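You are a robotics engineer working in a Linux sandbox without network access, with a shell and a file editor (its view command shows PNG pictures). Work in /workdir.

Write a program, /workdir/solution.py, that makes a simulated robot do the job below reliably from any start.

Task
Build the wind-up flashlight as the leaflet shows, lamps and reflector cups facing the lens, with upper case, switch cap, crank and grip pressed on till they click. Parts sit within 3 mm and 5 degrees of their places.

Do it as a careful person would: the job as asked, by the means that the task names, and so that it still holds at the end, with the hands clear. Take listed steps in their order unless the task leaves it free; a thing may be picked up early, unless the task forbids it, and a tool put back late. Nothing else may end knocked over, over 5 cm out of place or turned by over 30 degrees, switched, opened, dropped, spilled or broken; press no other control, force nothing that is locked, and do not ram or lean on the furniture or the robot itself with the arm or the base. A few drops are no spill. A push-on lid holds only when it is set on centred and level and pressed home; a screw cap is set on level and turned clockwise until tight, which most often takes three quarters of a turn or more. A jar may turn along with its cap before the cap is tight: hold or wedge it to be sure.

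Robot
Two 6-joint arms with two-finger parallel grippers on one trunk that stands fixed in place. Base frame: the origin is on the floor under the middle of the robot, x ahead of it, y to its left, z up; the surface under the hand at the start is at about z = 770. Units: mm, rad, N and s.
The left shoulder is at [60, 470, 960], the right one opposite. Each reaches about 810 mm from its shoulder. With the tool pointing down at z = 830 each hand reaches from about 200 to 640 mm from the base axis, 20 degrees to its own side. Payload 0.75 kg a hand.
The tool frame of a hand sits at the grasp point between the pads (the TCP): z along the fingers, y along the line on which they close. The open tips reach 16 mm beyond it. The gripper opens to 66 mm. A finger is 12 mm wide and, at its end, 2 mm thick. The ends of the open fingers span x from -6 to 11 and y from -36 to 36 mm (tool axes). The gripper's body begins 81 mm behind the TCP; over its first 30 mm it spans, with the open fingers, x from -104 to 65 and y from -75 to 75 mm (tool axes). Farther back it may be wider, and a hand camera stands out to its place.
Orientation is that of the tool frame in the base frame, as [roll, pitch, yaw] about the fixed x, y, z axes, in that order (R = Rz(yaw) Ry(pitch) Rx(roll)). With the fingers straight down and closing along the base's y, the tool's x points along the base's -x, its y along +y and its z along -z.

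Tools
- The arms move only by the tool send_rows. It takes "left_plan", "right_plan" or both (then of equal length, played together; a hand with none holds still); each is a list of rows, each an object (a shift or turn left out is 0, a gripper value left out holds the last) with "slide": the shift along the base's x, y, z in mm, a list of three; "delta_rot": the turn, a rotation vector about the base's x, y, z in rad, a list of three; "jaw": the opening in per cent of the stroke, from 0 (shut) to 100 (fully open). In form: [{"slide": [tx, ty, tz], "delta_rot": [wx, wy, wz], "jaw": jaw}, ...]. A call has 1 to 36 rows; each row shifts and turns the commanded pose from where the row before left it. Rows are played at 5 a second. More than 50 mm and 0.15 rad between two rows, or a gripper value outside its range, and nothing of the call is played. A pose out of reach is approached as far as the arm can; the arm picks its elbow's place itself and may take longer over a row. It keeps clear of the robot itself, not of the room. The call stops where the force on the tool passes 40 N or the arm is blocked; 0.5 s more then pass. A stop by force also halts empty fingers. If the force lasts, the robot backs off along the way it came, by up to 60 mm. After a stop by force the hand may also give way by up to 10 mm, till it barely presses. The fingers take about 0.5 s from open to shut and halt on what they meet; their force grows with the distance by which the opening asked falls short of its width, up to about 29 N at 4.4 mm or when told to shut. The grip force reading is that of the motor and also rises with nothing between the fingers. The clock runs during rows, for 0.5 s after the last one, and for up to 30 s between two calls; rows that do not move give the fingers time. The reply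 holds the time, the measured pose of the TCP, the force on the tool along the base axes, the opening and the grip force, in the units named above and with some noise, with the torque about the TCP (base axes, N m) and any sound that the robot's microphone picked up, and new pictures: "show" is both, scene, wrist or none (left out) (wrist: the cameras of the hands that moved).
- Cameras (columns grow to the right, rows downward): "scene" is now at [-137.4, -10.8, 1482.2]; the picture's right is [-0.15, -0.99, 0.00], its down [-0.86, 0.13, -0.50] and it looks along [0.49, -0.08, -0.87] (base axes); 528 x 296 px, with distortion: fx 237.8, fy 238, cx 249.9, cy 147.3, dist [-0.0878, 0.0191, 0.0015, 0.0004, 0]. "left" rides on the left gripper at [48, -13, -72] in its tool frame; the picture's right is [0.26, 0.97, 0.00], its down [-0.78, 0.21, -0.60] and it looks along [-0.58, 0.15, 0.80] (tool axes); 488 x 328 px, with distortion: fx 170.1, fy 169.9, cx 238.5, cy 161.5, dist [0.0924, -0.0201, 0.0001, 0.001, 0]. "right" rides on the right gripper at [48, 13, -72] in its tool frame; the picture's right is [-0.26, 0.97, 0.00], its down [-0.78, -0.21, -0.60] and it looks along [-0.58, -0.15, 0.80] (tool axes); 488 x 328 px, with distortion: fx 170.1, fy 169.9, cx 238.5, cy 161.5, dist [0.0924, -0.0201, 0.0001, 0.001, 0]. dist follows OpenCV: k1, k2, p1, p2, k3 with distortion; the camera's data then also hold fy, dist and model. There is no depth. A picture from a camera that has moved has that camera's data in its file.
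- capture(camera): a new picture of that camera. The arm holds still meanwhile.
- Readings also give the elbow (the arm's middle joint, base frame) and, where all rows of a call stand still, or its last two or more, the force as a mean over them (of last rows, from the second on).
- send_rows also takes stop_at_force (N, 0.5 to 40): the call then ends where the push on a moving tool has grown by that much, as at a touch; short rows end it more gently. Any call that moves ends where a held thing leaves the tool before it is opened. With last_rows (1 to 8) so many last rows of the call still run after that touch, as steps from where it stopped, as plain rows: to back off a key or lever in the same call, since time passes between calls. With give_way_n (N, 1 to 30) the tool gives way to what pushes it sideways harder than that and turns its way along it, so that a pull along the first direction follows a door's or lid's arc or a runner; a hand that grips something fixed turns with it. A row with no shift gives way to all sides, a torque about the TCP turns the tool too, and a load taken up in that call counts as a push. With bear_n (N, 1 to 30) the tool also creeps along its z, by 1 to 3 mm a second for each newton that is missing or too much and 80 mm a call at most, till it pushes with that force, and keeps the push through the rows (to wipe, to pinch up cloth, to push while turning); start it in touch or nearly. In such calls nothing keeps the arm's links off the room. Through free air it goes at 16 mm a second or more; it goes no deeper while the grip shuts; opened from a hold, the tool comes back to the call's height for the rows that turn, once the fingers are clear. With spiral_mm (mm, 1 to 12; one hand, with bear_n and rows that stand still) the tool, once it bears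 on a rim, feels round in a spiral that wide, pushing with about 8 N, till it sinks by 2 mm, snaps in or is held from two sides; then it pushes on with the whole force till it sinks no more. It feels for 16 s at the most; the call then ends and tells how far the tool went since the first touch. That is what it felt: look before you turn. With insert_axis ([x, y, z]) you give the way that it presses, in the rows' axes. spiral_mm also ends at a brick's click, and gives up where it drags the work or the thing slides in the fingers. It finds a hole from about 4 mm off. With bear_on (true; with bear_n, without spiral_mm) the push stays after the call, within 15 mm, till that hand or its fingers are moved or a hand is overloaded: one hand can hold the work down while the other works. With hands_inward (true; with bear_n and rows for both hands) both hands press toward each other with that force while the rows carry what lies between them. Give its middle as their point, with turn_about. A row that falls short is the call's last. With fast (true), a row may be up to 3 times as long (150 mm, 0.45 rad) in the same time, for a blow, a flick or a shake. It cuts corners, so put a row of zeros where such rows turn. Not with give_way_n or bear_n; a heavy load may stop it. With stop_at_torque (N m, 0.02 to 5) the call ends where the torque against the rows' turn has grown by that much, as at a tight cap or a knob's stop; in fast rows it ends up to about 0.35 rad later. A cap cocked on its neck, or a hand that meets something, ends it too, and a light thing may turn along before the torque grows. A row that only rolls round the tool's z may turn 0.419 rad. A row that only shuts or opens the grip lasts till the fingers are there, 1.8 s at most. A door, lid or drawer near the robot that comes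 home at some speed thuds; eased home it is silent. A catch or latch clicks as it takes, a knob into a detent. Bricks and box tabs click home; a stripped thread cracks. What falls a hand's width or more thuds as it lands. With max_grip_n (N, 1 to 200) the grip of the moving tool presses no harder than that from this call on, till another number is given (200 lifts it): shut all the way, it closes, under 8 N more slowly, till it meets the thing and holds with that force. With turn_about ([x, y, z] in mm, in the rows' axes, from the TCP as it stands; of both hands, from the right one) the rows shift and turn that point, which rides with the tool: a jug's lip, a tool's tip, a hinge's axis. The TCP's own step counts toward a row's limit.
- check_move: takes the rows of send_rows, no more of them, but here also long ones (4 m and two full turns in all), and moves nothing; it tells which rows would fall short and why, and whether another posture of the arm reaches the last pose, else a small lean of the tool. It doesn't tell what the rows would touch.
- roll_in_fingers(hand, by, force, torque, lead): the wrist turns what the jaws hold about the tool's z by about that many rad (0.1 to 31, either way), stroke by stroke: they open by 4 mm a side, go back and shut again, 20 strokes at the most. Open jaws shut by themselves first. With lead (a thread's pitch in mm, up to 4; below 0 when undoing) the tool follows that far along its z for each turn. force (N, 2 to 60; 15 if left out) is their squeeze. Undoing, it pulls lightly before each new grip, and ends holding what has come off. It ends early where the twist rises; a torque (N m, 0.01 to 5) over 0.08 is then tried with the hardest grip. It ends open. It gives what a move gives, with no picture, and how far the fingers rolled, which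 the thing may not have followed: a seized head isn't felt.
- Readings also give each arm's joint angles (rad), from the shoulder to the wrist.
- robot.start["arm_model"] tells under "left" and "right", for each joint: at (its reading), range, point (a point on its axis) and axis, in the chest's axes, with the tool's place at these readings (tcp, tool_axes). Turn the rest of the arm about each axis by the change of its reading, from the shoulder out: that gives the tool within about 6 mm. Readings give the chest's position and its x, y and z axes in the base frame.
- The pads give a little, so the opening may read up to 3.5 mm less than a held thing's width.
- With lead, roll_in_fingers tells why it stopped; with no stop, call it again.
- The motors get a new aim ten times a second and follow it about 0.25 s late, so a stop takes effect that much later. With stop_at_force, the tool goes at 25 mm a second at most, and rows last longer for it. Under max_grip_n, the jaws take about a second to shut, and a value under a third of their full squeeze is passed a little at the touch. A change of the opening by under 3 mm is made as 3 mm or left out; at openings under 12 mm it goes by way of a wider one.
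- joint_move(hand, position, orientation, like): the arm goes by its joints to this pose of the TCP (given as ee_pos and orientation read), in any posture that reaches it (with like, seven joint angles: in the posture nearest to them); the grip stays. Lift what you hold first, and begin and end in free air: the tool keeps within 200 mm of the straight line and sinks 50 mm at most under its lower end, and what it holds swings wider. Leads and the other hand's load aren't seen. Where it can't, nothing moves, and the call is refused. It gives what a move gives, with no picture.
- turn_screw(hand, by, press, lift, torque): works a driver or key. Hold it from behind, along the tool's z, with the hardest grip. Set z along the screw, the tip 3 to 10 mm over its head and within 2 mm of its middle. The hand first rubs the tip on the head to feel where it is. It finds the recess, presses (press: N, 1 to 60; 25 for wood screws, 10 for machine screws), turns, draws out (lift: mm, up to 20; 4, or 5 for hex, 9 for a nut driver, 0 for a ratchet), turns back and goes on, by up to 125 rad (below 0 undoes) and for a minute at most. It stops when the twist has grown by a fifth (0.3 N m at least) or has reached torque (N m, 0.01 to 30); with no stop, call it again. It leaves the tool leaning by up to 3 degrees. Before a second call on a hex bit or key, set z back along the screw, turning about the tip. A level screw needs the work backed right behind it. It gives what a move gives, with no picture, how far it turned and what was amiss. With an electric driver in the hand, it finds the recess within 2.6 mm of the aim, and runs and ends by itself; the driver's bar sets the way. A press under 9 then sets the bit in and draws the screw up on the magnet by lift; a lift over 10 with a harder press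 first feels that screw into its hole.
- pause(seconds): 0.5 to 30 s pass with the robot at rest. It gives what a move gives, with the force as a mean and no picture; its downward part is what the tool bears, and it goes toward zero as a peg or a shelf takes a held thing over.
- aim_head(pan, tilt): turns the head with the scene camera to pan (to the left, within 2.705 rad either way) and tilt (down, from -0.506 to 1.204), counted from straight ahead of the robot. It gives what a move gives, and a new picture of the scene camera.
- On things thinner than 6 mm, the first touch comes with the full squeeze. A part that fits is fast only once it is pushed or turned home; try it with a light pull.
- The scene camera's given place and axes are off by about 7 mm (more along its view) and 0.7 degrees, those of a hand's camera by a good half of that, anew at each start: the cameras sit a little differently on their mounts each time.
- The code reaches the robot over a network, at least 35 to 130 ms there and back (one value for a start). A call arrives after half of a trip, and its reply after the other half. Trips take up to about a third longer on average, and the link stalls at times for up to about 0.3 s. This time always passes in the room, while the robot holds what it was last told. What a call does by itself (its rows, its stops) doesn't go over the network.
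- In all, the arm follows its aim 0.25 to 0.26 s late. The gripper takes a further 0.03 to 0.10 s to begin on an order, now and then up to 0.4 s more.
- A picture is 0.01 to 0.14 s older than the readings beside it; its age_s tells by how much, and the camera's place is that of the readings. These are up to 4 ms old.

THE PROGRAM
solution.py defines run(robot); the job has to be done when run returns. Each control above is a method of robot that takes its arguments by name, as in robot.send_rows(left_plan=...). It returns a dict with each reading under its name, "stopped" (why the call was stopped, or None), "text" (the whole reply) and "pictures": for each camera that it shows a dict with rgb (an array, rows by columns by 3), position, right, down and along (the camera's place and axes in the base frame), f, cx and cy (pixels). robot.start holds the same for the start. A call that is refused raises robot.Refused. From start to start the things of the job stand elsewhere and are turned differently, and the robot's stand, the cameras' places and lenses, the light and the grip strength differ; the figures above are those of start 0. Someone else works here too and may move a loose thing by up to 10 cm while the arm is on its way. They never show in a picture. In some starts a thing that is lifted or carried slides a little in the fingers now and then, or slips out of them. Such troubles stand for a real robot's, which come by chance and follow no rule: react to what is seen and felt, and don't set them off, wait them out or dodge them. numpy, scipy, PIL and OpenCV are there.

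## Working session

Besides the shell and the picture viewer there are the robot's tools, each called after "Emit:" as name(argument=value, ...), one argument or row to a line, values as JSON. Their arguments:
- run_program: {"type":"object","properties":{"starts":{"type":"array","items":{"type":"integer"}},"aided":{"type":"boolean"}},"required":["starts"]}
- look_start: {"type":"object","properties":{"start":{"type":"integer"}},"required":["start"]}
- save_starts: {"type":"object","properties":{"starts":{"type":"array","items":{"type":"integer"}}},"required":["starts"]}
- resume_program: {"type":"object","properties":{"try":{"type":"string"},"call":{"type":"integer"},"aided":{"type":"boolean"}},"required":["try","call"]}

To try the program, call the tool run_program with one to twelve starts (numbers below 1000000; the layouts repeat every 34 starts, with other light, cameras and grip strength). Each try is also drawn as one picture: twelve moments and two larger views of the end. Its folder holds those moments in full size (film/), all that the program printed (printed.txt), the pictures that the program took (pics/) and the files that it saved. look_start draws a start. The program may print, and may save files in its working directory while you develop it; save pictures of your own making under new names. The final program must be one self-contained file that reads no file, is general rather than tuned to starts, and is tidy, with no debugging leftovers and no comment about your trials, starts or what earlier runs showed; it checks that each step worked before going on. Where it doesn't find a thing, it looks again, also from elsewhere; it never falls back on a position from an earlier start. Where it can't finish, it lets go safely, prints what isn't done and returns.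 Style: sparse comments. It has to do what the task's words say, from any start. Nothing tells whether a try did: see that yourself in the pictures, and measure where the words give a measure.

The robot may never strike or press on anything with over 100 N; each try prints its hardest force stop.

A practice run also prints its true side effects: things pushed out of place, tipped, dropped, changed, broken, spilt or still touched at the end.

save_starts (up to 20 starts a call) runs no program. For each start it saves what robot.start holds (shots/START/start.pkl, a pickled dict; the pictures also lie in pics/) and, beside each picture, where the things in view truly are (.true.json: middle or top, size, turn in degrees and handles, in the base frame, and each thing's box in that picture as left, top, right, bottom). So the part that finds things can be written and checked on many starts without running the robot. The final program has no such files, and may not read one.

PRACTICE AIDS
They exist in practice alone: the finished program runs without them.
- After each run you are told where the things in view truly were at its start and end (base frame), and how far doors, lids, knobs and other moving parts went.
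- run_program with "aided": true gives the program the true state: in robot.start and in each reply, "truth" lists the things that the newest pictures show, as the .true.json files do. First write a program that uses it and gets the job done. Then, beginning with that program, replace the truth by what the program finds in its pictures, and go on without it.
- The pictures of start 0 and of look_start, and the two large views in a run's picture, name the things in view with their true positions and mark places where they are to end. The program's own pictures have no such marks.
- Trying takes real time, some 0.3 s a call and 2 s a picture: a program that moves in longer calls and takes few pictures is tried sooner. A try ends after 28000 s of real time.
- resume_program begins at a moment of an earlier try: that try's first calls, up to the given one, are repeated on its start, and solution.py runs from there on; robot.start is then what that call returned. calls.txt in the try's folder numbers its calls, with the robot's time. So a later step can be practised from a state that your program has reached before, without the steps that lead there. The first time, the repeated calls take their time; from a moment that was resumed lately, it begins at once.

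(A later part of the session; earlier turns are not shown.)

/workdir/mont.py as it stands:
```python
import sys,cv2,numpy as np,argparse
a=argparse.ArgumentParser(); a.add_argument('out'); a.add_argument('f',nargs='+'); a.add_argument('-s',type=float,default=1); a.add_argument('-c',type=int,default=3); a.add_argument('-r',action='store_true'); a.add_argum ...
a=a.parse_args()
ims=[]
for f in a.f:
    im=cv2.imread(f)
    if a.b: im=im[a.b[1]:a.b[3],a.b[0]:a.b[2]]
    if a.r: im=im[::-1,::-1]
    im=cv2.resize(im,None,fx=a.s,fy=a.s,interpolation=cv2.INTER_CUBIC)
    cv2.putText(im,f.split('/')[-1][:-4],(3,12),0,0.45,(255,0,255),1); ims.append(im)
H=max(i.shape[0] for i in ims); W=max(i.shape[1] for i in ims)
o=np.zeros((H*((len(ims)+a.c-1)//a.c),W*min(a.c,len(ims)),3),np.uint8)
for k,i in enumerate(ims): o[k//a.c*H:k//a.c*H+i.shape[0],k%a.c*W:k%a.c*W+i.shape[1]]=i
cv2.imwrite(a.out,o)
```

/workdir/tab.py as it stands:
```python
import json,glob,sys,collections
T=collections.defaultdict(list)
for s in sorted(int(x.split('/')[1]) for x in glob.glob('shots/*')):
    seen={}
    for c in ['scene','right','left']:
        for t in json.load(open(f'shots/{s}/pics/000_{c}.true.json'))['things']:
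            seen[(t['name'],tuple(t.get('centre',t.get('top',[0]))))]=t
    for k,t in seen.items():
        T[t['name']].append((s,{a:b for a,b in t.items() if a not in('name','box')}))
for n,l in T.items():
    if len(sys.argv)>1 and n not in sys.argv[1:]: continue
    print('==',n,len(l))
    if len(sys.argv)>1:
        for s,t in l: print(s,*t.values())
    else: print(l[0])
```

View /workdir/v/a.png

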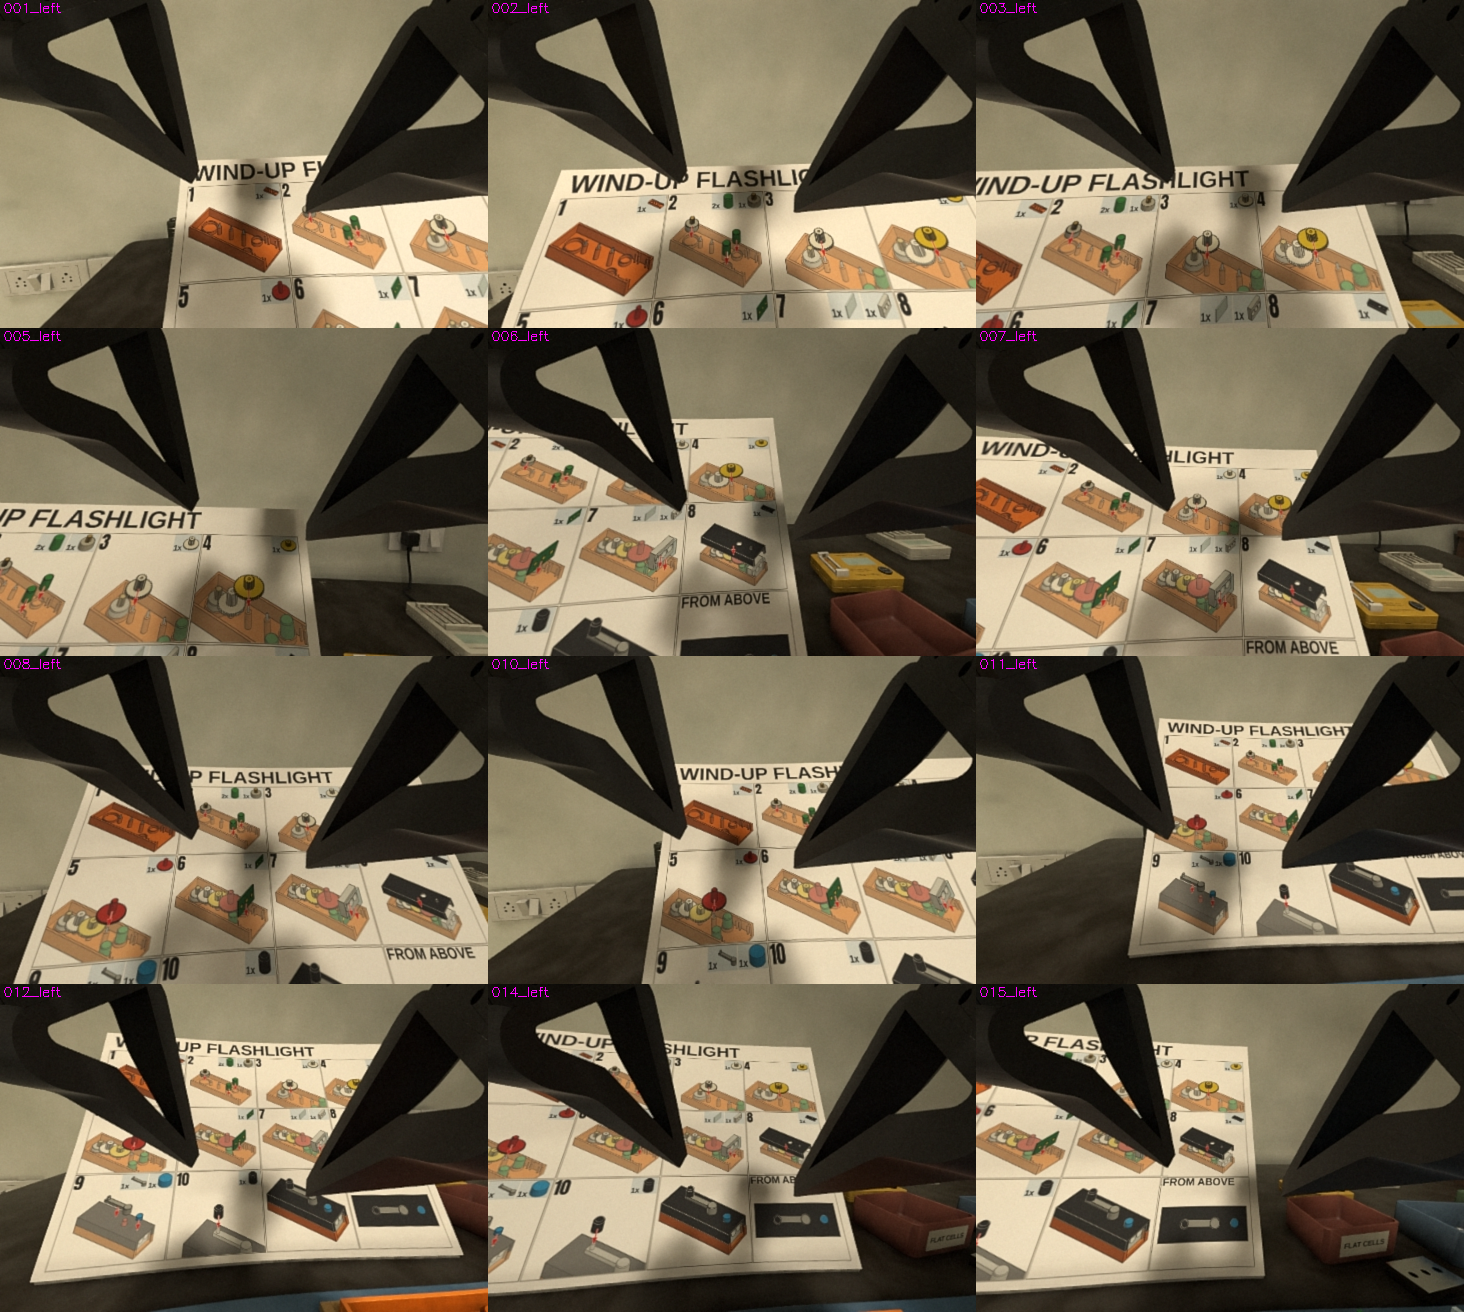

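```bash
cd /workdir; P=runs/004_start0/pics; python3 - <<'E'
import cv2,numpy as np
P='runs/004_start0/pics/'
def c(n,x0,y0,w=150,h=110):
    im=cv2.imread(P+n+'_left.png')[::-1,::-1][y0:y0+h,x0:x0+w]
    return cv2.resize(im,(w*7//2,h*7//2),interpolation=cv2.INTER_LANCZOS4)
L=[c('002',40,195),c('002',160,195),c('003',170,205),c('005',175,215),c('008',30,215),c('007',30,205),c('007',150,205),c('007',255,205),c('012',50,175),c('012',160,175),c('015',65,180),c('015',160,185)]
cv2.imwrite('v/a.png',np.vstack([np.hstack(L[i:i+3]) for i in range(0,12,3)]))
E
python3 mont.py v/b.png $P/01[6789]_left.png -r -c 2 -s 2.2 -b 60 0 420 230
```

```text
(no output)
```

View /workdir/v/a.png

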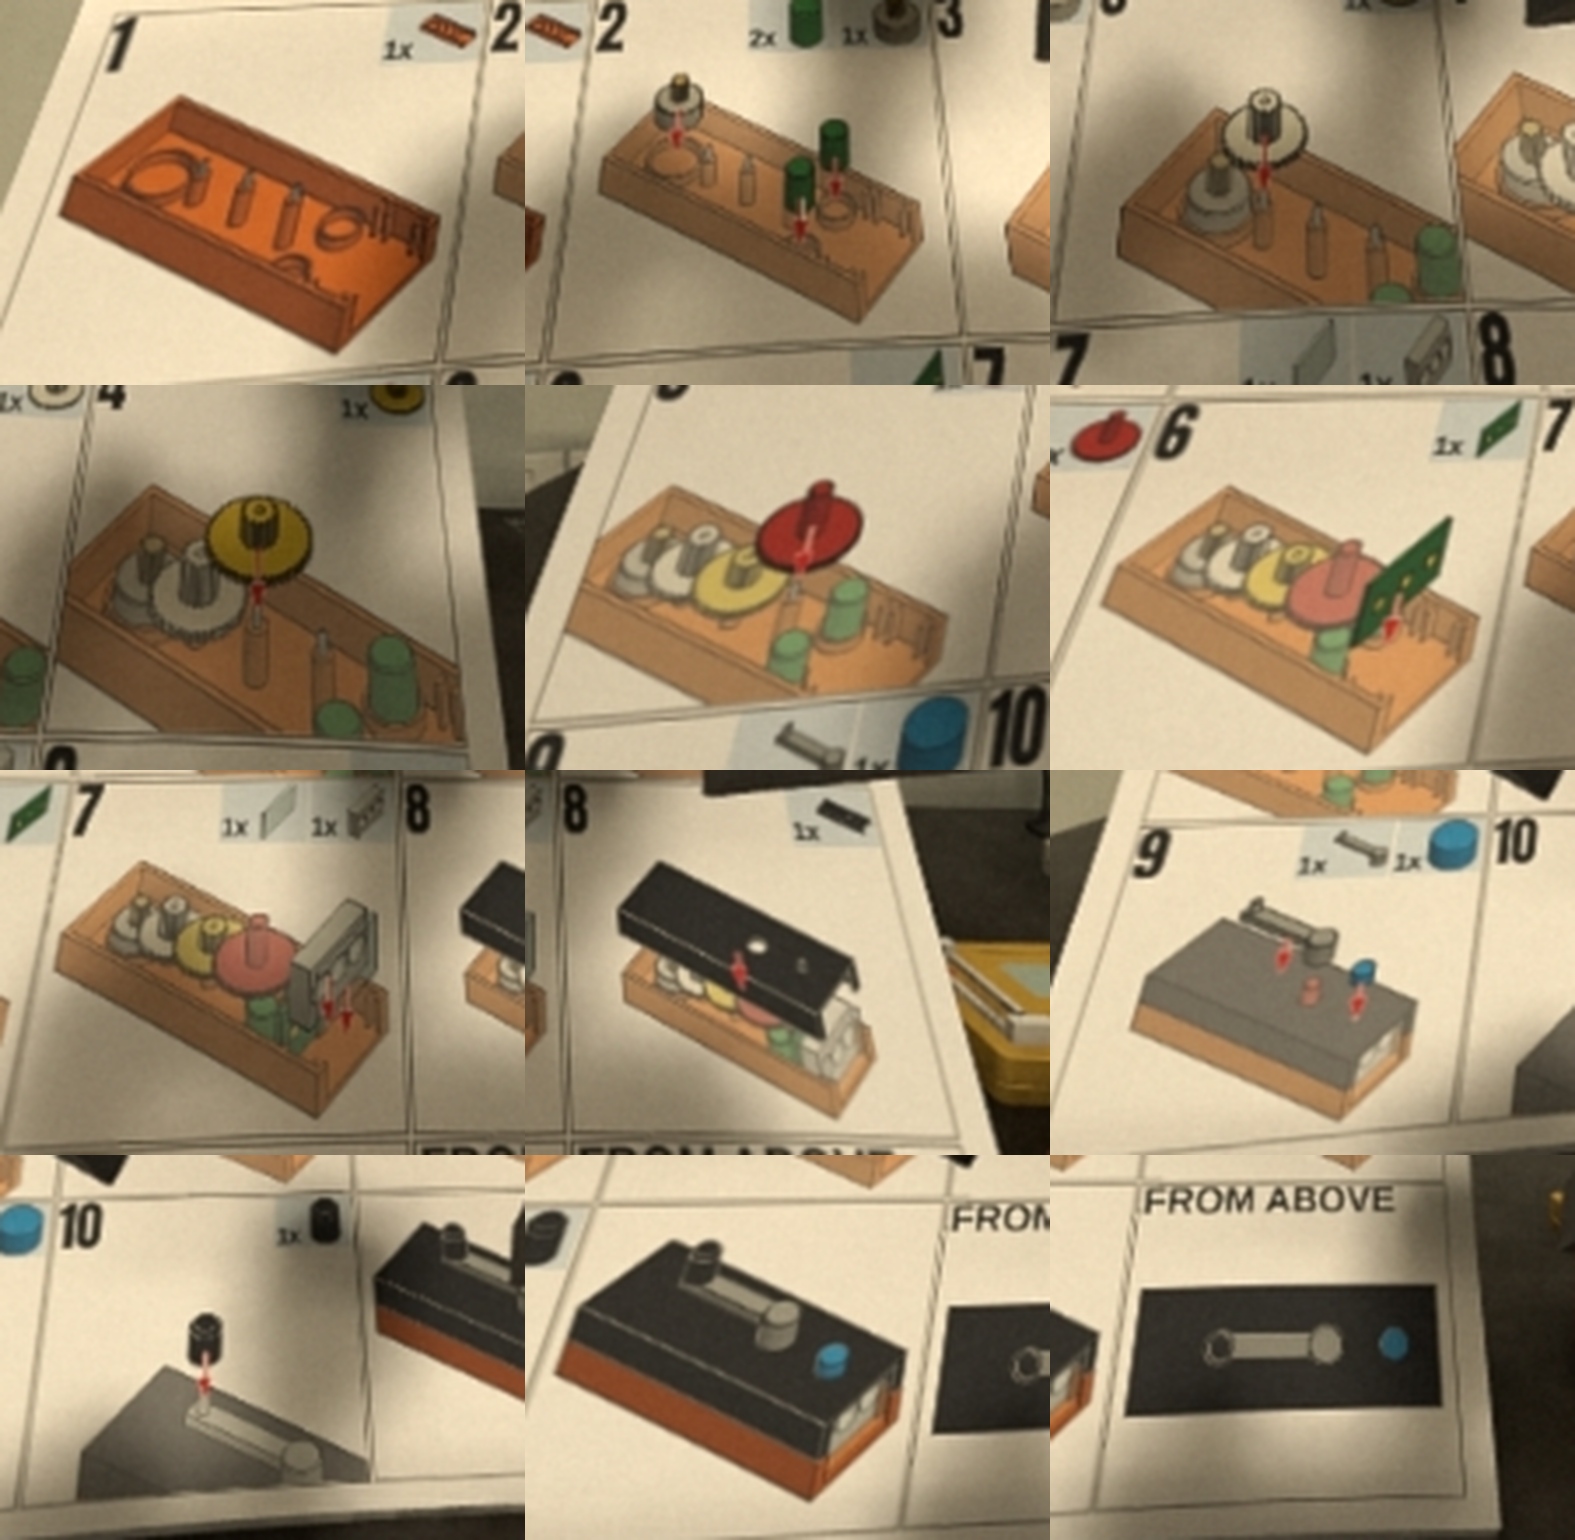

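View /workdir/v/b.png

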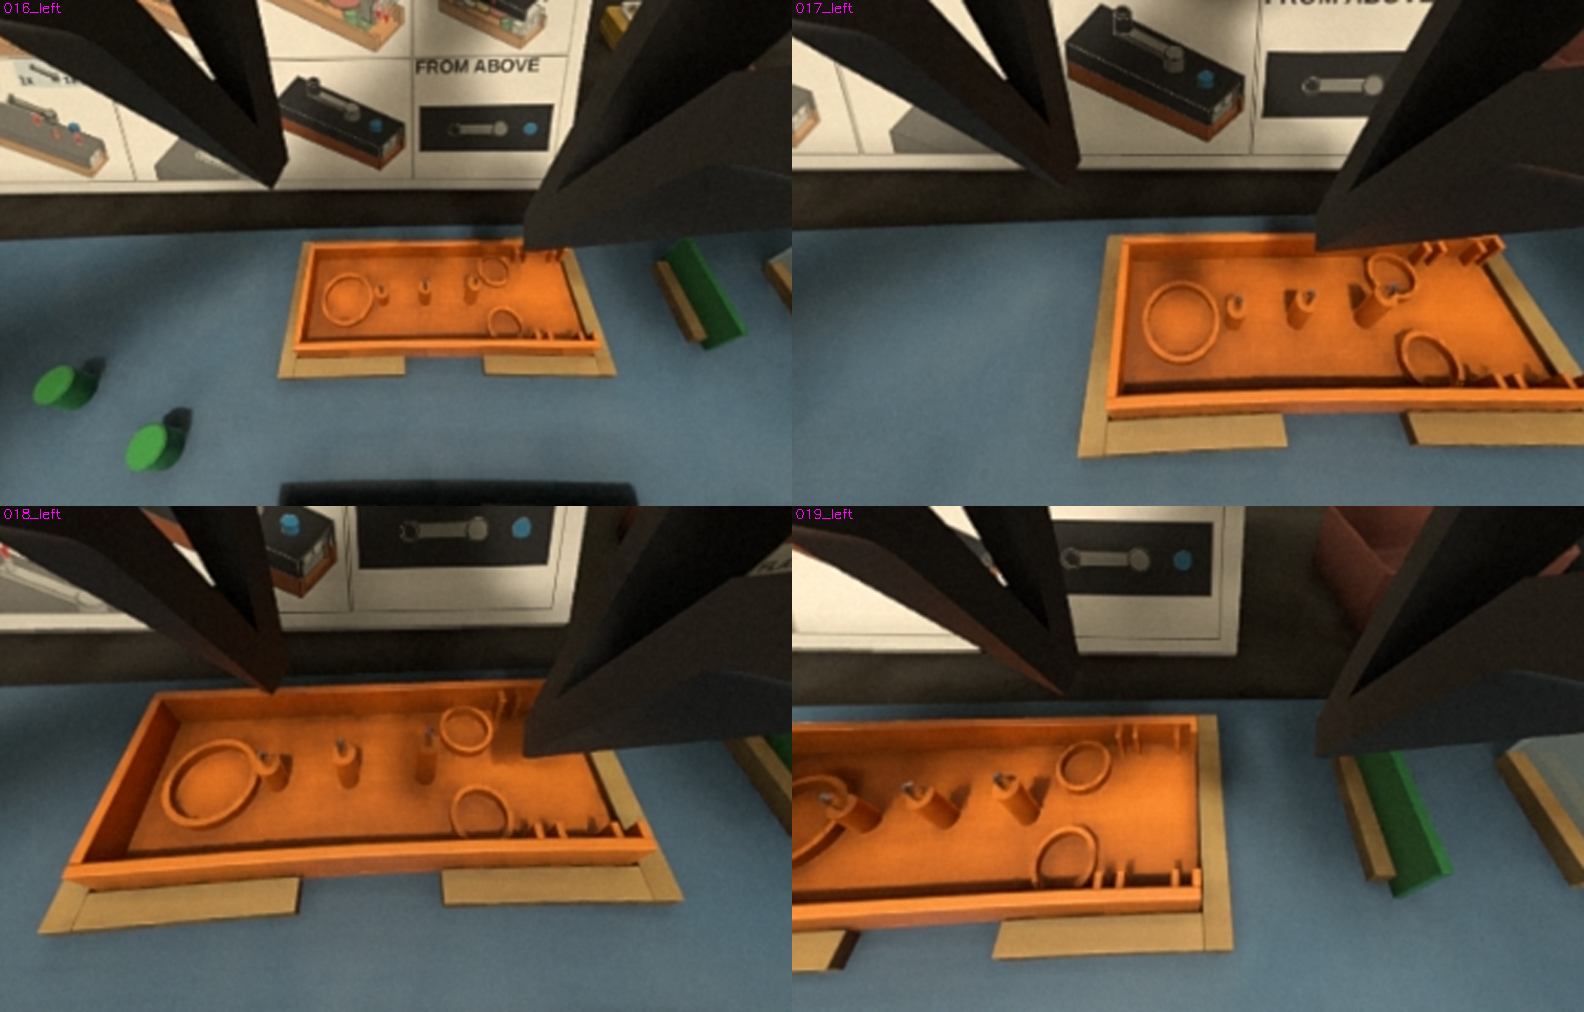

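```bash
cd /workdir
cat > solution.py <<'E'
import numpy as np, pickle, time, os, sys
from scipy.spatial.transform import Rotation as Rot
DOWN=np.diag([-1.,1,-1])
Rx=lambda a:Rot.from_euler('x',a,degrees=True).as_matrix()
Ry=lambda a:Rot.from_euler('y',a,degrees=True).as_matrix()
Rz=lambda a:Rot.from_euler('z',a,degrees=True).as_matrix()
def pose(r,h): return np.array(r[h+'_ee_pos']),Rot.from_euler('xyz',r[h+'_orientation']).as_matrix()
def run(robot):
    cmd={h:pose(robot.start,h) for h in('left','right')}
    log=[]
    def go(h,p,R,show='none',jaw=None,still=0,tag='',v=30):
        p0,R0=cmd[h]; p=np.array(p,float)
        d=p-p0; w=Rot.from_matrix(R@R0.T).as_rotvec()
        n=int(max(1,np.ceil(np.linalg.norm(d)/v),np.ceil(np.linalg.norm(w)/0.12)))
        rows=[dict(slide=(d/n).tolist(),delta_rot=(w/n).tolist()) for _ in range(n)]+[{}]*still
        if jaw is not None: rows[0]['jaw']=jaw
        t=time.time()
        r=robot.send_rows(**{h+'_plan':rows},show=show); cmd[h]=(p,R)
        p1,R1=pose(r,h)
        print(tag,h,np.round(p,1),'err',np.round(p1-p,1),np.round(np.degrees(Rot.from_matrix(R1@R.T).as_rotvec()),1),r['stopped'],r['time'],r[h+'_contact_force'],round(time.time()-t,2))
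        log.append((tag,h,p,R,r))
        return r
    R=Rz(-45)@Ry(-20)@DOWN
    p=np.array([450.,60,880])
    go('right',[300,-300,1000],DOWN)
    go('left',p,R)
    for k in range(4): go('left',p,R,still=2,tag='still')
    for ax in range(3):
        for s in [2]*6+[-2]*12+[2]*6:
            p=p+np.eye(3)[ax]*s; go('left',p,R,tag='ax%d'%ax)
    for k in range(6):
        for d in ([0,0,40],[0,0,-40],[40,0,0],[0,40,0],[-40,0,0],[0,-40,0])[k:k+1]:
            go('left',p+d,R,tag='away'); go('left',p,R,tag='back'); go('left',p,R,still=3,tag='still')
    pickle.dump(log,open('log.pkl','wb'))
    go('left',[380,100,930],Rz(0)@DOWN)
    go('right',[380,-120,930],Rz(90)@Ry(-65)@DOWN,show='both')
    go('left',[380,100,930],Rz(-90)@DOWN)
    r=robot.capture(camera='right')
    go('left',[380,100,930],Rz(-90)@DOWN,jaw=0,still=3,show='wrist')
    r=robot.capture(camera='right')
    go('left',[380,100,930],Rz(0)@DOWN)
    r=robot.capture(camera='right')
    print(r.keys())
    print(robot.check_move(left_plan=[dict(slide=[200,-100,-100])])['text'])
E
```

```text
(no output)
```

Emit:
run_program(
  starts=[0],
)

```text
start 0: the program ran to its end; ended at 102 s after 105 calls; force stops 0; side effects: none; picture: runs/005_start0/film.png
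truly, at the start (base frame, mm): dynamo middle [303.0, 185.0, 791.0], turned 111.0 degrees; storage cell middle [359.0, 199.0, 789.0], turned 135.0 degrees; storage cell middle [383.0, 251.0, 789.0], turned -106.0 degrees; small gear middle [444.0, 388.0, 779.0], turned -43.0 degrees; middle gear middle [345.0, 366.0, 781.0], turned 5.0 degrees; drive gear middle [274.0, 279.0, 792.0], turned -115.0 degrees; lamp board middle [420.0, -65.0, 794.0], turned -90.0 degrees; triple reflector middle [496.0, -178.0, 776.0], turned 14.0 degrees; front lens middle [420.0, -125.0, 794.0], turned -90.0 degrees; upper case middle [310.0, 70.0, 792.0], turned -90.0 degrees; switch cap middle [267.0, -205.0, 783.0], turned -155.0 degrees; winding crank middle [259.0, -77.0, 786.0], turned 79.0 degrees; crank grip middle [323.0, -48.0, 786.0], turned 54.0 degrees; dead battery middle [298.0, 480.0, 798.0], turned 147.0 degrees; new white battery middle [262.0, 480.0, 798.0], turned 147.0 degrees; flashlight leaflet middle [602.0, 180.0, 903.0], turned -91.0 degrees
truly, at the end (base frame, mm): dynamo middle [303.0, 185.0, 791.0], turned 111.0 degrees; storage cell middle [359.0, 199.0, 789.0], turned 135.0 degrees; storage cell middle [383.0, 251.0, 789.0], turned -106.0 degrees; small gear middle [444.0, 388.0, 779.0], turned -43.0 degrees; middle gear middle [345.0, 366.0, 781.0], turned 5.0 degrees; drive gear middle [274.0, 279.0, 792.0], turned -115.0 degrees; front lens middle [420.0, -125.0, 794.0], turned -90.0 degrees; upper case middle [310.0, 70.0, 792.0], turned -90.0 degrees; winding crank middle [259.0, -77.0, 786.0], turned 79.0 degrees; lower case middle [420.0, 70.0, 796.0], turned -90.0 degrees; assembly board middle [360.0, 70.0, 779.0], turned -90.0 degrees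; flat battery box middle [558.0, -135.0, 791.0], turned -81.0 degrees; flashlight leaflet middle [602.0, 180.0, 903.0], turned -91.0 degrees; test battery box middle [542.0, -280.0, 791.0], turned -95.0 degrees; battery tester middle [680.0, -180.0, 787.0], turned -90.0 degrees; rechargeable battery box middle [575.0, -416.0, 791.0], turned -104.0 degrees
3 -0.3] None 66.7 [-2.3, 1.2, -1.7] 0.57
away left [450.  60. 920.] err [ -3.7   3.8 -21.7] [ 1.2  1.8 -0.2] None 67.7 [0.1, 0.7, -3.8] 0.48
back left [450.  60. 880.] err [-0.4  0.4  1.7] [-0.4  0.4 -0.2] None 68.6 [0.6, -0.6, 2.1] 0.5
still left [450.  60. 880.] err [-0.7  0.5  0.4] [-0.4  0.4 -0.2] None 70.0 [0.8, -0.9, 1.7] 0.65
away left [450.  60. 840.] err [-0.2  0.1  1.8] [-0.4  0.4 -0.3] None 71.0 [0.2, -1.7, 2.3] 0.51
back left [450.  60. 880.] err [ -3.8   4.2 -22. ] [ 1.2  1.8 -0.2] None 72.0 [-0.5, -0.3, -3.9] 0.63
still left [450.  60. 880.] err [ -3.5   4.  -21.6] [ 1.2  1.8 -0.2] None 73.4 [0.2, 1.0, -3.7] 0.66
away left [490.  60. 880.] err [-0.9  3.  -5. ] [-0.   0.8  0. ] None 74.4 [-6.4, 5.8, 0.7] 0.53
back left [450.  60. 880.] err [ -0.5   1.7 -16.9] [ 0.7  1.7 -0.4] None 75.4 [4.9, -7.2, -1.6] 0.58
still left [450.  60. 880.] err [ -0.8   2.2 -17.1] [ 0.7  1.7 -0.4] None 76.8 [6.4, -6.9, -1.3] 0.73
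away left [450. 100. 880.] err [  0.    1.5 -14.6] [ 0.7  1.5 -0.2] None 77.7 [6.7, -6.6, -0.8] 0.66
back left [450.  60. 880.] err [-3.3  3.2 -5. ] [-0.3  0.8 -0.3] None 78.7 [-4.6, 5.4, 0.4] 0.55
still left [450.  60. 880.] err [-2.8  2.9 -4.6] [-0.2  0.7 -0.2] None 80.1 [-4.6, 5.7, 0.9] 0.68
away left [410.  60. 880.] err [ -3.2   1.5 -15.6] [ 0.7  1.5 -0.3] None 81.1 [5.3, -5.7, 0.1] 0.53
back left [450.  60. 880.] err [-3.2  2.7 -3.7] [-0.   0.6 -0.1] None 82.1 [-5.4, 5.0, -0.4] 0.53
still left [450.  60. 880.] err [-2.9  2.2 -3.6] [-0.   0.6 -0.1] None 83.5 [-4.6, 5.0, -0.9] 0.89
away left [450.  20. 880.] err [-2.6  2.5 -4. ] [-0.1  0.8 -0.4] None 84.5 [-5.2, 7.2, -0.4] 0.58
back left [450.  60. 880.] err [ -0.6   1.5 -16.4] [ 0.9  1.5 -0.1] None 85.5 [5.7, -6.4, -1.8] 0.57
still left [450.  60. 880.] err [ -1.    1.8 -16.5] [ 0.9  1.5 -0.1] None 86.8 [6.2, -5.8, -1.2] 0.7
 left [380. 100. 930.] err [ -0.4   4.  -16.7] [ 1.6  0.9 -0.1] None 89.0 [0.6, 0.7, -3.5] 1.19
 right [ 380. -120.  930.] err [-4.7 -3.1  0.9] [-0.6  1.4  1. ] None 92.8 [-2.7, -1.6, 0.9] 2.72
 left [380. 100. 930.] err [ -3.2   2.2 -11.2] [1.  1.9 0.3] None 96.2 [-2.0, 2.0, -2.5] 1.7
 left [380. 100. 930.] err [ -3.2   2.1 -10.3] [0.9 1.9 0.3] None 98.3 [-1.6, 0.9, -2.3] 1.41
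 left [380. 100. 930.] err [  0.1   1.1 -10.6] [0.7 0.8 0. ] None 101.8 [1.8, -1.8, -1.5] 1.8
dict_keys(['stopped', 'text', 'taken', 'pictures'])
left hand would fall short: row 1 (row 1: the arm is stretched; short by 123.0 mm and 0.0 rad; no clear posture reaches the last pose from here)
```

```bash
cd /workdir; cat > kin.py <<'E'
import numpy as np
from scipy.spatial.transform import Rotation as Rot
def rv(w): return Rot.from_rotvec(w).as_matrix()
def fk(m,q,chest):
    p=np.array(m['tcp'],float); R=np.array(m['tool_axes']).T
    for j in range(6,-1,-1):
        a=np.array(m['axis'][j],float)
        if not a.any(): continue
        Q=rv(a/np.linalg.norm(a)*(q[j]-m['at'][j])); c=np.array(m['point'][j])
        p=c+Q@(p-c); R=Q@R
    return p+chest,R
def ik(m,p,R,q,chest):
    q=np.array(q,float); J=[0,1,3,4,5,6]
    def f(q):
        a,B=fk(m,q,chest); return np.r_[a-p,200*Rot.from_matrix(B@R.T).as_rotvec()]
    for _ in range(8):
        e=f(q); A=np.array([(f(q+1e-5*np.eye(7)[j])-e)/1e-5 for j in J]).T
        q[J]-=np.linalg.solve(A,e)
    return q
E
python3 - <<'E'
import pickle,numpy as np
from kin import *
np.set_printoptions(suppress=True,linewidth=200,precision=1)
s=pickle.load(open('shots/0/start.pkl','rb')); ch=np.array([0,0,960.])
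L=pickle.load(open('runs/005_start0/log.pkl','rb'))
J=[0,1,3,4,5,6]
for tag,h,p,R,r in L[1:]:
    m=s['arm_model'][h]; q=np.array(r[h+'_joint angles'])
    pm=np.array(r[h+'_ee_pos']); Rm=Rot.from_euler('xyz',r[h+'_orientation']).as_matrix()
    qc=ik(m,p,R,q,ch); 
    print(tag,p,pm,'fk',fk(m,q,ch)[0]-pm,'q',(q[J]*1000).astype(int),'q-qc',((q-qc)[J]*1000).round().astype(int))
E
P=runs/005_start0/pics; ls $P | grep png
```

```text
 [450.  60. 880.] [444.9  64.9 876.5] fk [-0.  -0.2 -0.3] q [ 812  586 1367   -3  857   30] q-qc [-2 -9 26 10  0 -4]
still [450.  60. 880.] [445.3  63.6 876.9] fk [ 0.4 -0.4  0.3] q [ 812  588 1361    0  857   24] q-qc [ -2  -7  20  13   0 -10]
still [450.  60. 880.] [445.5  63.4 877. ] fk [ 0.2 -0.2  0.2] q [ 812  588 1361    0  857   24] q-qc [ -2  -7  20  13   0 -10]
still [450.  60. 880.] [445.6  63.2 877.1] fk [ 0.1 -0.   0.1] q [ 812  588 1361    0  857   24] q-qc [ -2  -7  20  13   0 -10]
still [450.  60. 880.] [445.8  62.9 877.1] fk [0.1 0.1 0.4] q [ 812  588 1360    0  857   24] q-qc [ -2  -7  19  13   0 -10]
ax0 [452.  60. 880.] [447.4  62.1 876.8] fk [-0.6 -0.6  0.3] q [ 812  593 1353    2  857   21] q-qc [  1  -7  20  13  -4 -10]
ax0 [454.  60. 880.] [450.4  62.1 876.7] fk [ 0.3 -0.   0.2] q [ 806  600 1342    3  859   16] q-qc [ -2  -4  17  13  -5 -11]
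ax0 [456.  60. 880.] [452.6  61.8 876.2] fk [-0.6 -0.7  0.2] q [ 805  606 1333    5  862   12] q-qc [  0  -3  17  14  -6 -11]
ax0 [458.  60. 880.] [454.1  62.2 876.6] fk [-0.2 -0.2  0.7] q [ 801  607 1328    7  866    7] q-qc [ -1  -7  20  14  -5 -13]
ax0 [460.  60. 880.] [456.3  62.6 876.3] fk [-0.7 -0.3 -0.2] q [ 798  613 1321    9  869    5] q-qc [ -1  -6  22  15  -6 -11]
ax0 [462.  60. 880.] [458.2  61.4 877.1] fk [ 0.  -0.2 -0.4] q [ 796  620 1307    9  874    3] q-qc [  0  -3  16  14  -5 -10]
ax0 [460.  60. 880.] [458.3  61.4 876.9] fk [-0.1 -0.2 -0.2] q [ 796  620 1307    9  874    2] q-qc [ -3   1   8  15  -1 -14]
ax0 [458.  60. 880.] [458.3  61.5 876.8] fk [-0.1 -0.3 -0.1] q [ 796  620 1307    9  874    5] q-qc [ -6   6  -1  16   3 -15]
ax0 [456.  60. 880.] [456.9  61.5 875. ] fk [-0.4 -0.2 -0. ] q [ 798  620 1312    9  873    5] q-qc [ -7  11  -4  18   5 -18]
ax0 [454.  60. 880.] [454.   62.1 871.3] fk [-0.5 -0.1 -0.4] q [ 801  620 1325    9  866    9] q-qc [ -7  16   0  19   2 -18]
ax0 [452.  60. 880.] [451.5  62.3 868.7] fk [ 0.   0.1 -0.7] q [ 803  620 1335    9  859   12] q-qc [ -8  20   2  20  -2 -19]
ax0 [450.  60. 880.] [448.5  62.4 865.8] fk [-0.2  0.2 -0.2] q [ 808  618 1346    5  855   19] q-qc [ -6  23   5  18  -2 -15]
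ax0 [448.  60. 880.] [447.4  63.6 864. ] fk [-0.2  0.1 -0.1] q [ 808  618 1351    5  855   19] q-qc [ -9  27   2  19   2 -19]
ax0 [446.  60. 880.] [445.1  63.2 863.8] fk [-0.3  0.2 -0.4] q [ 812  614 1360    3  850   23] q-qc [ -8  28   3  18   0 -19]
ax0 [444.  60. 880.] [443.2  63.1 863.6] fk [ 0.  -0.2  0.5] q [ 815  609 1367    2  845   28] q-qc [ -8  27   2  19  -2 -17]
ax0 [442.  60. 880.] [441.3  63.4 864.5] fk [0.2 0.1 0.1] q [ 817  604 1374    0  845   31] q-qc [ -8  27   1  18   2 -18]
ax0 [440.  60. 880.] [439.   63.3 864.1] fk [0.4 0.1 0.2] q [ 820  600 1382    0  841   35] q-qc [ -8  27   1  20   1 -18]
ax0 [438.  60. 880.] [437.4  63.8 864.3] fk [-0.8 -0.3 -0.6] q [ 824  595 1393   -2  836   38] q-qc [ -7  27   4  19  -1 -19]
ax0 [440.  60. 880.] [436.9  63.3 864.4] fk [-0.1  0.2  0.4] q [ 824  593 1393   -3  836   40] q-qc [ -4  20  12  17  -4 -13]
ax0 [442.  60. 880.] [437.5  63.7 864.7] fk [-0.2 -0.7  0.8] q [ 824  593 1391   -3  836   37] q-qc [ -1  16  18  15  -7 -12]
ax0 [444.  60. 880.] [440.2  64.  867.2] fk [-0.1  0.   0.4] q [ 819  593 1384   -3  841   31] q-qc [ -4  11  19  14  -6 -14]
ax0 [446.  60. 880.] [442.8  62.3 871.1] fk [-0.8 -0.5  0.3] q [ 819  593 1372   -2  845   30] q-qc [ -1   7  15  13  -5 -12]
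ax0 [448.  60. 880.] [444.2  62.8 872. ] fk [-0.3 -0.3 -0.2] q [ 815  595 1367    0  848   26] q-qc [ -2   4  18  14  -5 -12]
ax0 [450.  60. 880.] [446.1  62.1 874.7] fk [-0.2  0.4 -0.8] q [ 812  595 1360    2  852   23] q-qc [ -2   0  19  15  -5 -11]
ax1 [450.  62. 880.] [447.   62.9 874.6] fk [-0.3  0.4 -0.7] q [ 810  595 1360    2  852   19] q-qc [ -1   5  10  13  -1 -12]
ax1 [450.  64. 880.] [448.   63.8 874.5] fk [-0.6  0.1 -0.6] q [ 808  595 1360    3  852   17] q-qc [  0  10   2  13   3 -11]
ax1 [450.  66. 880.] [448.2  65.6 872.9] fk [-0.3 -0.2 -0.4] q [ 805  595 1365    5  848   12] q-qc [  0  14  -2  14   2 -12]
ax1 [450.  68. 880.] [448.   68.  870.6] fk [ 0.1  0.  -0.4] q [ 801  595 1372    7  846    9] q-qc [ -2  19  -3  15   4 -12]
ax1 [450.  70. 880.] [447.5  69.7 868.3] fk [0.4 0.1 0.8] q [ 799  593 1379    7  843    7] q-qc [ -1  22  -5  13   5 -10]
ax1 [450.  72. 880.] [446.8  72.9 864.9] fk [ 0.2 -0.1  0.5] q [ 796  593 1391    9  838    2] q-qc [ -1  26  -1  14   3 -12]
ax1 [450.  70. 880.] [446.8  72.9 865.1] fk [ 0.2 -0.1  0.3] q [ 796  593 1391    9  838    2] q-qc [ -4  22   7  15   0 -15]
ax1 [450.  68. 880.] [446.9  72.9 865.3] fk [ 0.1 -0.1  0.1] q [ 796  593 1391    9  838    3] q-qc [ -7  17  16  17  -4 -18]
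ax1 [450.  66. 880.] [446.8  71.3 866.8] fk [-0.2  0.3 -0.5] q [ 798  593 1388    9  840    7] q-qc [ -7  12  21  18  -6 -17]
ax1 [450.  64. 880.] [447.   68.5 869.6] fk [ 0.3 -0.1  0.2] q [ 801  593 1377    9  843   10] q-qc [ -7   8  19  19  -6 -18]
ax1 [450.  62. 880.] [448.   65.8 873.4] fk [-0.6 -0.3 -0.5] q [ 805  593 1367    7  848   14] q-qc [ -6   3  17  18  -5 -17]
ax1 [450.  60. 880.] [448.1  63.5 875.5] fk [ 0.1  0.4 -0.3] q [ 806  593 1360    7  850   17] q-qc [ -8  -2  19  20  -7 -17]
ax1 [450.  58. 880.] [448.5  61.5 875.6] fk [-0.5 -0.2  0.2] q [ 810  597 1351    5  853   21] q-qc [ -6  -3  18  19  -8 -17]
ax1 [450.  56. 880.] [448.6  60.4 875.4] fk [0.2 0.4 0.3] q [ 810  600 1346    3  855   23] q-qc [ -9  -5  22  18 -10 -18]
ax1 [450.  54. 880.] [448.8  58.2 876.1] fk [-0.2  0.4 -0.4] q [ 813  606 1335    3  862   26] q-qc [ -9  -4  20  19  -7 -18]
ax1 [450.  52. 880.] [448.6  56.3 876. ] fk [-0.5 -0.3 -0. ] q [ 817  611 1325    2  867   30] q-qc [ -8  -4  19  19  -6 -17]
ax1 [450.  50. 880.] [448.9  54.2 875.8] fk [-0.2  0.  -0.8] q [ 819  618 1316    0  869   33] q-qc [ -8  -2  19  19  -8 -18]
ax1 [450.  48. 880.] [448.2  52.4 876.6] fk [ 0.2  0.  -0.6] q [ 822  620 1309   -2  873   37] q-qc [ -8  -5  21  18  -8 -17]
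ax1 [450.  50. 880.] [448.3  52.3 876.7] fk [ 0.1  0.1 -0.7] q [ 822  620 1309   -2  873   37] q-qc [ -5   0  12  17  -4 -14]
ax1 [450.  52. 880.] [448.3  52.3 876.6] fk [ 0.1  0.1 -0.6] q [ 822  620 1309   -2  873   37] q-qc [ -3   5   3  15   0 -10]
ax1 [450.  54. 880.] [448.5  53.9 874.6] fk [ 0.   0.1 -0.2] q [ 820  620 1314   -2  871   33] q-qc [ -2  10  -1  14   2 -11]
ax1 [450.  56. 880.] [448.7  57.4 871.2] fk [ 0.3  0.2 -0.3] q [ 815  620 1325   -2  866   28] q-qc [ -4  15   1  13   1 -13]
ax1 [450.  58. 880.] [447.8  59.  869.2] fk [-0.2 -0.3 -0.5] q [ 815  620 1332    0  864   26] q-qc [ -1  20  -1  14   3 -12]
ax1 [450.  60. 880.] [447.6  60.8 866.8] fk [-0.4 -0.5  0.5] q [ 813  618 1340    2  860   23] q-qc [ -1  23  -1  15   3 -11]
ax2 [450.  60. 882.] [447.   61.5 865.8] fk [-0.1 -0.1  0.2] q [ 812  618 1344    2  859   23] q-qc [ -2  25   5  15  -3 -11]
ax2 [450.  60. 884.] [446.8  61.7 865.9] fk [-0.1 -0.1  0.1] q [ 812  618 1344    2  860   23] q-qc [ -2  28   8  15  -7 -11]
ax2 [450.  60. 886.] [446.1  62.4 867.5] fk [-0.  -0.1  0.3] q [ 812  614 1344    2  867   23] q-qc [ -2  26  11  15  -5 -11]
ax2 [450.  60. 888.] [445.7  62.9 867.6] fk [-0.1 -0.1 -0.1] q [ 812  614 1344    2  871   23] q-qc [ -2  29  13  14  -7 -11]
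ax2 [450.  60. 890.] [445.5  63.1 870.2] fk [-0.  -0.2 -0.1] q [ 812  609 1344    2  874   23] q-qc [ -2  26  16  14  -9 -11]
ax2 [450.  60. 892.] [445.3  63.5 871.6] fk [ 0.2 -0.6  0.6] q [ 812  607 1340    2  881   23] q-qc [ -2  27  15  14  -7 -11]
ax2 [450.  60. 890.] [445.5  63.1 872.6] fk [-0.  -0.2 -0.2] q [ 812  607 1339    2  883   23] q-qc [ -2  24  11  14   0 -11]
ax2 [450.  60. 888.] [446.4  62.4 873.2] fk [-0.2 -0.2  0.1] q [ 812  606 1339    2  878   23] q-qc [ -2  21   8  14   0 -11]
ax2 [450.  60. 886.] [446.9  61.7 873.5] fk [-0.1 -0.2  0.1] q [ 812  606 1339    2  873   23] q-qc [ -2  18   6  15   1 -11]
ax2 [450.  60. 884.] [447.3  61.3 873.8] fk [ 0.1 -0.4  0. ] q [ 812  606 1339    2  869   23] q-qc [ -2  16   3  15   2 -11]
ax2 [450.  60. 882.] [447.8  60.9 874.5] fk [-0.3 -0.2 -0.8] q [ 812  606 1340    2  866   23] q-qc [ -2  13   1  15   4 -11]
ax2 [450.  60. 880.] [448.6  60.2 874.5] fk [-0.3 -0.3 -0.4] q [ 812  606 1340    2  860   21] q-qc [ -2  11  -1  15   3 -13]
ax2 [450.  60. 878.] [449.   59.9 874.2] fk [-0.2 -0.5 -0.3] q [ 812  606 1342    2  853   21] q-qc [ -2   8  -2  15   1 -13]
ax2 [450.  60. 876.] [449.1  60.2 873.2] fk [-0.7 -0.3 -0.5] q [ 812  606 1346    2  850   21] q-qc [ -2   6   0  15   3 -14]
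ax2 [450.  60. 874.] [449.4  59.9 873.1] fk [-0.7 -0.4 -0.5] q [ 812  606 1347    2  846   21] q-qc [ -2   3  -2  15   4 -14]
ax2 [450.  60. 872.] [449.6  59.8 872.9] fk [ 0.3  0.1 -0.1] q [ 810  606 1347    2  843   21] q-qc [ -4   0  -4  15   6 -14]
ax2 [450.  60. 870.] [449.2  60.1 871. ] fk [ 0.4  0.1 -0. ] q [ 810  606 1354    2  834   19] q-qc [ -4  -2   0  15   3 -16]
ax2 [450.  60. 868.] [449.7  60.3 869.3] fk [-0.1 -0.1  0.2] q [ 810  607 1358    2  827   19] q-qc [ -4  -4   2  15   1 -16]
ax2 [450.  60. 870.] [449.5  60.4 868.9] fk [-0.2  0.1  0. ] q [ 810  607 1360    2  826   19] q-qc [ -4  -1   6  15  -5 -16]
ax2 [450.  60. 872.] [449.1  60.9 868.5] fk [-0.1  0.   0.2] q [ 810  607 1360    2  829   19] q-qc [ -4   1   9  15  -8 -16]
ax2 [450.  60. 874.] [448.5  61.6 868. ] fk [-0.1 -0.1  0.4] q [ 810  607 1360    2  833   19] q-qc [ -4   4  11  15  -9 -16]
ax2 [450.  60. 876.] [447.8  62.3 867.4] fk [-0.3  0.1  0.6] q [ 810  607 1360    2  840   19] q-qc [ -4   7  14  15  -7 -16]
ax2 [450.  60. 878.] [447.2  63.1 867.1] fk [-0.3 -0.   0.5] q [ 810  607 1360    2  845   19] q-qc [ -4   9  16  15  -7 -15]
ax2 [450.  60. 880.] [446.8  63.5 867. ] fk [-0.3  0.   0.5] q [ 810  607 1360    2  848   19] q-qc [ -4  12  19  15  -9 -15]
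away [450.  60. 920.] [446.3  63.8 898.3] fk [-0.2  0.1 -0.1] q [ 810  576 1302    2  953   21] q-qc [ -4  26  23  14 -11 -12]
back [450.  60. 880.] [449.6  60.4 881.7] fk [-0.2  0.1  0.1] q [ 810  590 1344    2  859   19] q-qc [ -4  -5   3  15   2 -15]
still [450.  60. 880.] [449.3  60.5 880.4] fk [-0.1 -0.1 -0.1] q [ 810  592 1346    3  855   19] q-qc [ -4  -3   5  16  -2 -15]
away [450.  60. 840.] [449.8  60.1 841.8] fk [ 0.1 -0.4  0.3] q [ 810  649 1382    3  761   19] q-qc [ -4  -4  -1  17   3 -17]
back [450.  60. 880.] [446.2  64.2 858. ] fk [-0.1 -0.6 -0.3] q [ 810  627 1356    3  846   19] q-qc [ -4  32  15  16 -11 -15]
still [450.  60. 880.] [446.5  64.  858.4] fk [-0.6 -0.1 -0.8] q [ 810  627 1356    3  848   19] q-qc [ -4  32  15  16  -9 -15]
away [490.  60. 880.] [489.1  63.  875. ] fk [0.3 0.  0. ] q [ 752  698 1171   24  934  -44] q-qc [ -6   2  11  12  -4 -11]
back [450.  60. 880.] [449.5  61.7 863.1] fk [-0.1  0.5 -0.3] q [ 806  628 1337    9  859   12] q-qc [ -8  33  -4  22   2 -22]
still [450.  60. 880.] [449.2  62.2 862.9] fk [-0.2  0.4 -0.2] q [ 806  627 1339    9  859   12] q-qc [ -8  32  -2  22   2 -22]
away [450. 100. 880.] [450.  101.5 865.4] fk [-0.1  0.1  0.1] q [ 749  536 1492   30  794  -56] q-qc [ -6  31  -8  15   5 -17]
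back [450.  60. 880.] [446.7  63.2 875. ] fk [0.4 0.2 0.5] q [ 808  590 1365    7  845   17] q-qc [ -6  -5  24  20 -12 -17]
still [450.  60. 880.] [447.2  62.9 875.4] fk [ 0.1  0.3 -0.4] q [ 808  592 1363    7  846   17] q-qc [ -6  -3  22  20 -11 -17]
away [410.  60. 880.] [406.8  61.5 864.4] fk [ 0.2 -0.1  0.1] q [ 873  536 1496  -24  789   98] q-qc [ -2  26   5  19  -5 -16]
back [450.  60. 880.] [446.8  62.7 876.3] fk [-0.1 -0.1  0.2] q [ 812  590 1361   -2  850   26] q-qc [-2 -5 20 11 -7 -8]
still [450.  60. 880.] [447.1  62.2 876.4] fk [-0.2 -0.4  0. ] q [ 812  592 1358    0  850   26] q-qc [-2 -3 17 13 -7 -8]
away [450.  20. 880.] [447.4  22.5 876. ] fk [-0.1 -0.4  0.8] q [ 862  696 1169  -16  935   79] q-qc [ -4  -6  20  18  -9 -16]
back [450.  60. 880.] [449.4  61.5 863.6] fk [-0.2 -0.4  0.3] q [ 810  628 1333    0  862   24] q-qc [ -4  33  -8  13   5 -10]
still [450.  60. 880.] [449.   61.8 863.5] fk [-0.3 -0.2 -0.2] q [ 810  627 1337    0  860   24] q-qc [ -4  32  -4  13   3 -10]
000_left.png
000_right.png
000_scene.png
114_right.png
114_scene.png
116_right.png
117_left.png
119_right.png
121_right.png
```

```bash
cd /workdir; P=runs/005_start0/pics; python3 mont.py v/a.png $P/114_right.png $P/116_right.png $P/119_right.png $P/121_right.png $P/117_left.png $P/114_scene.png -r -c 2 -s 1.5
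```

```text
(no output)
```

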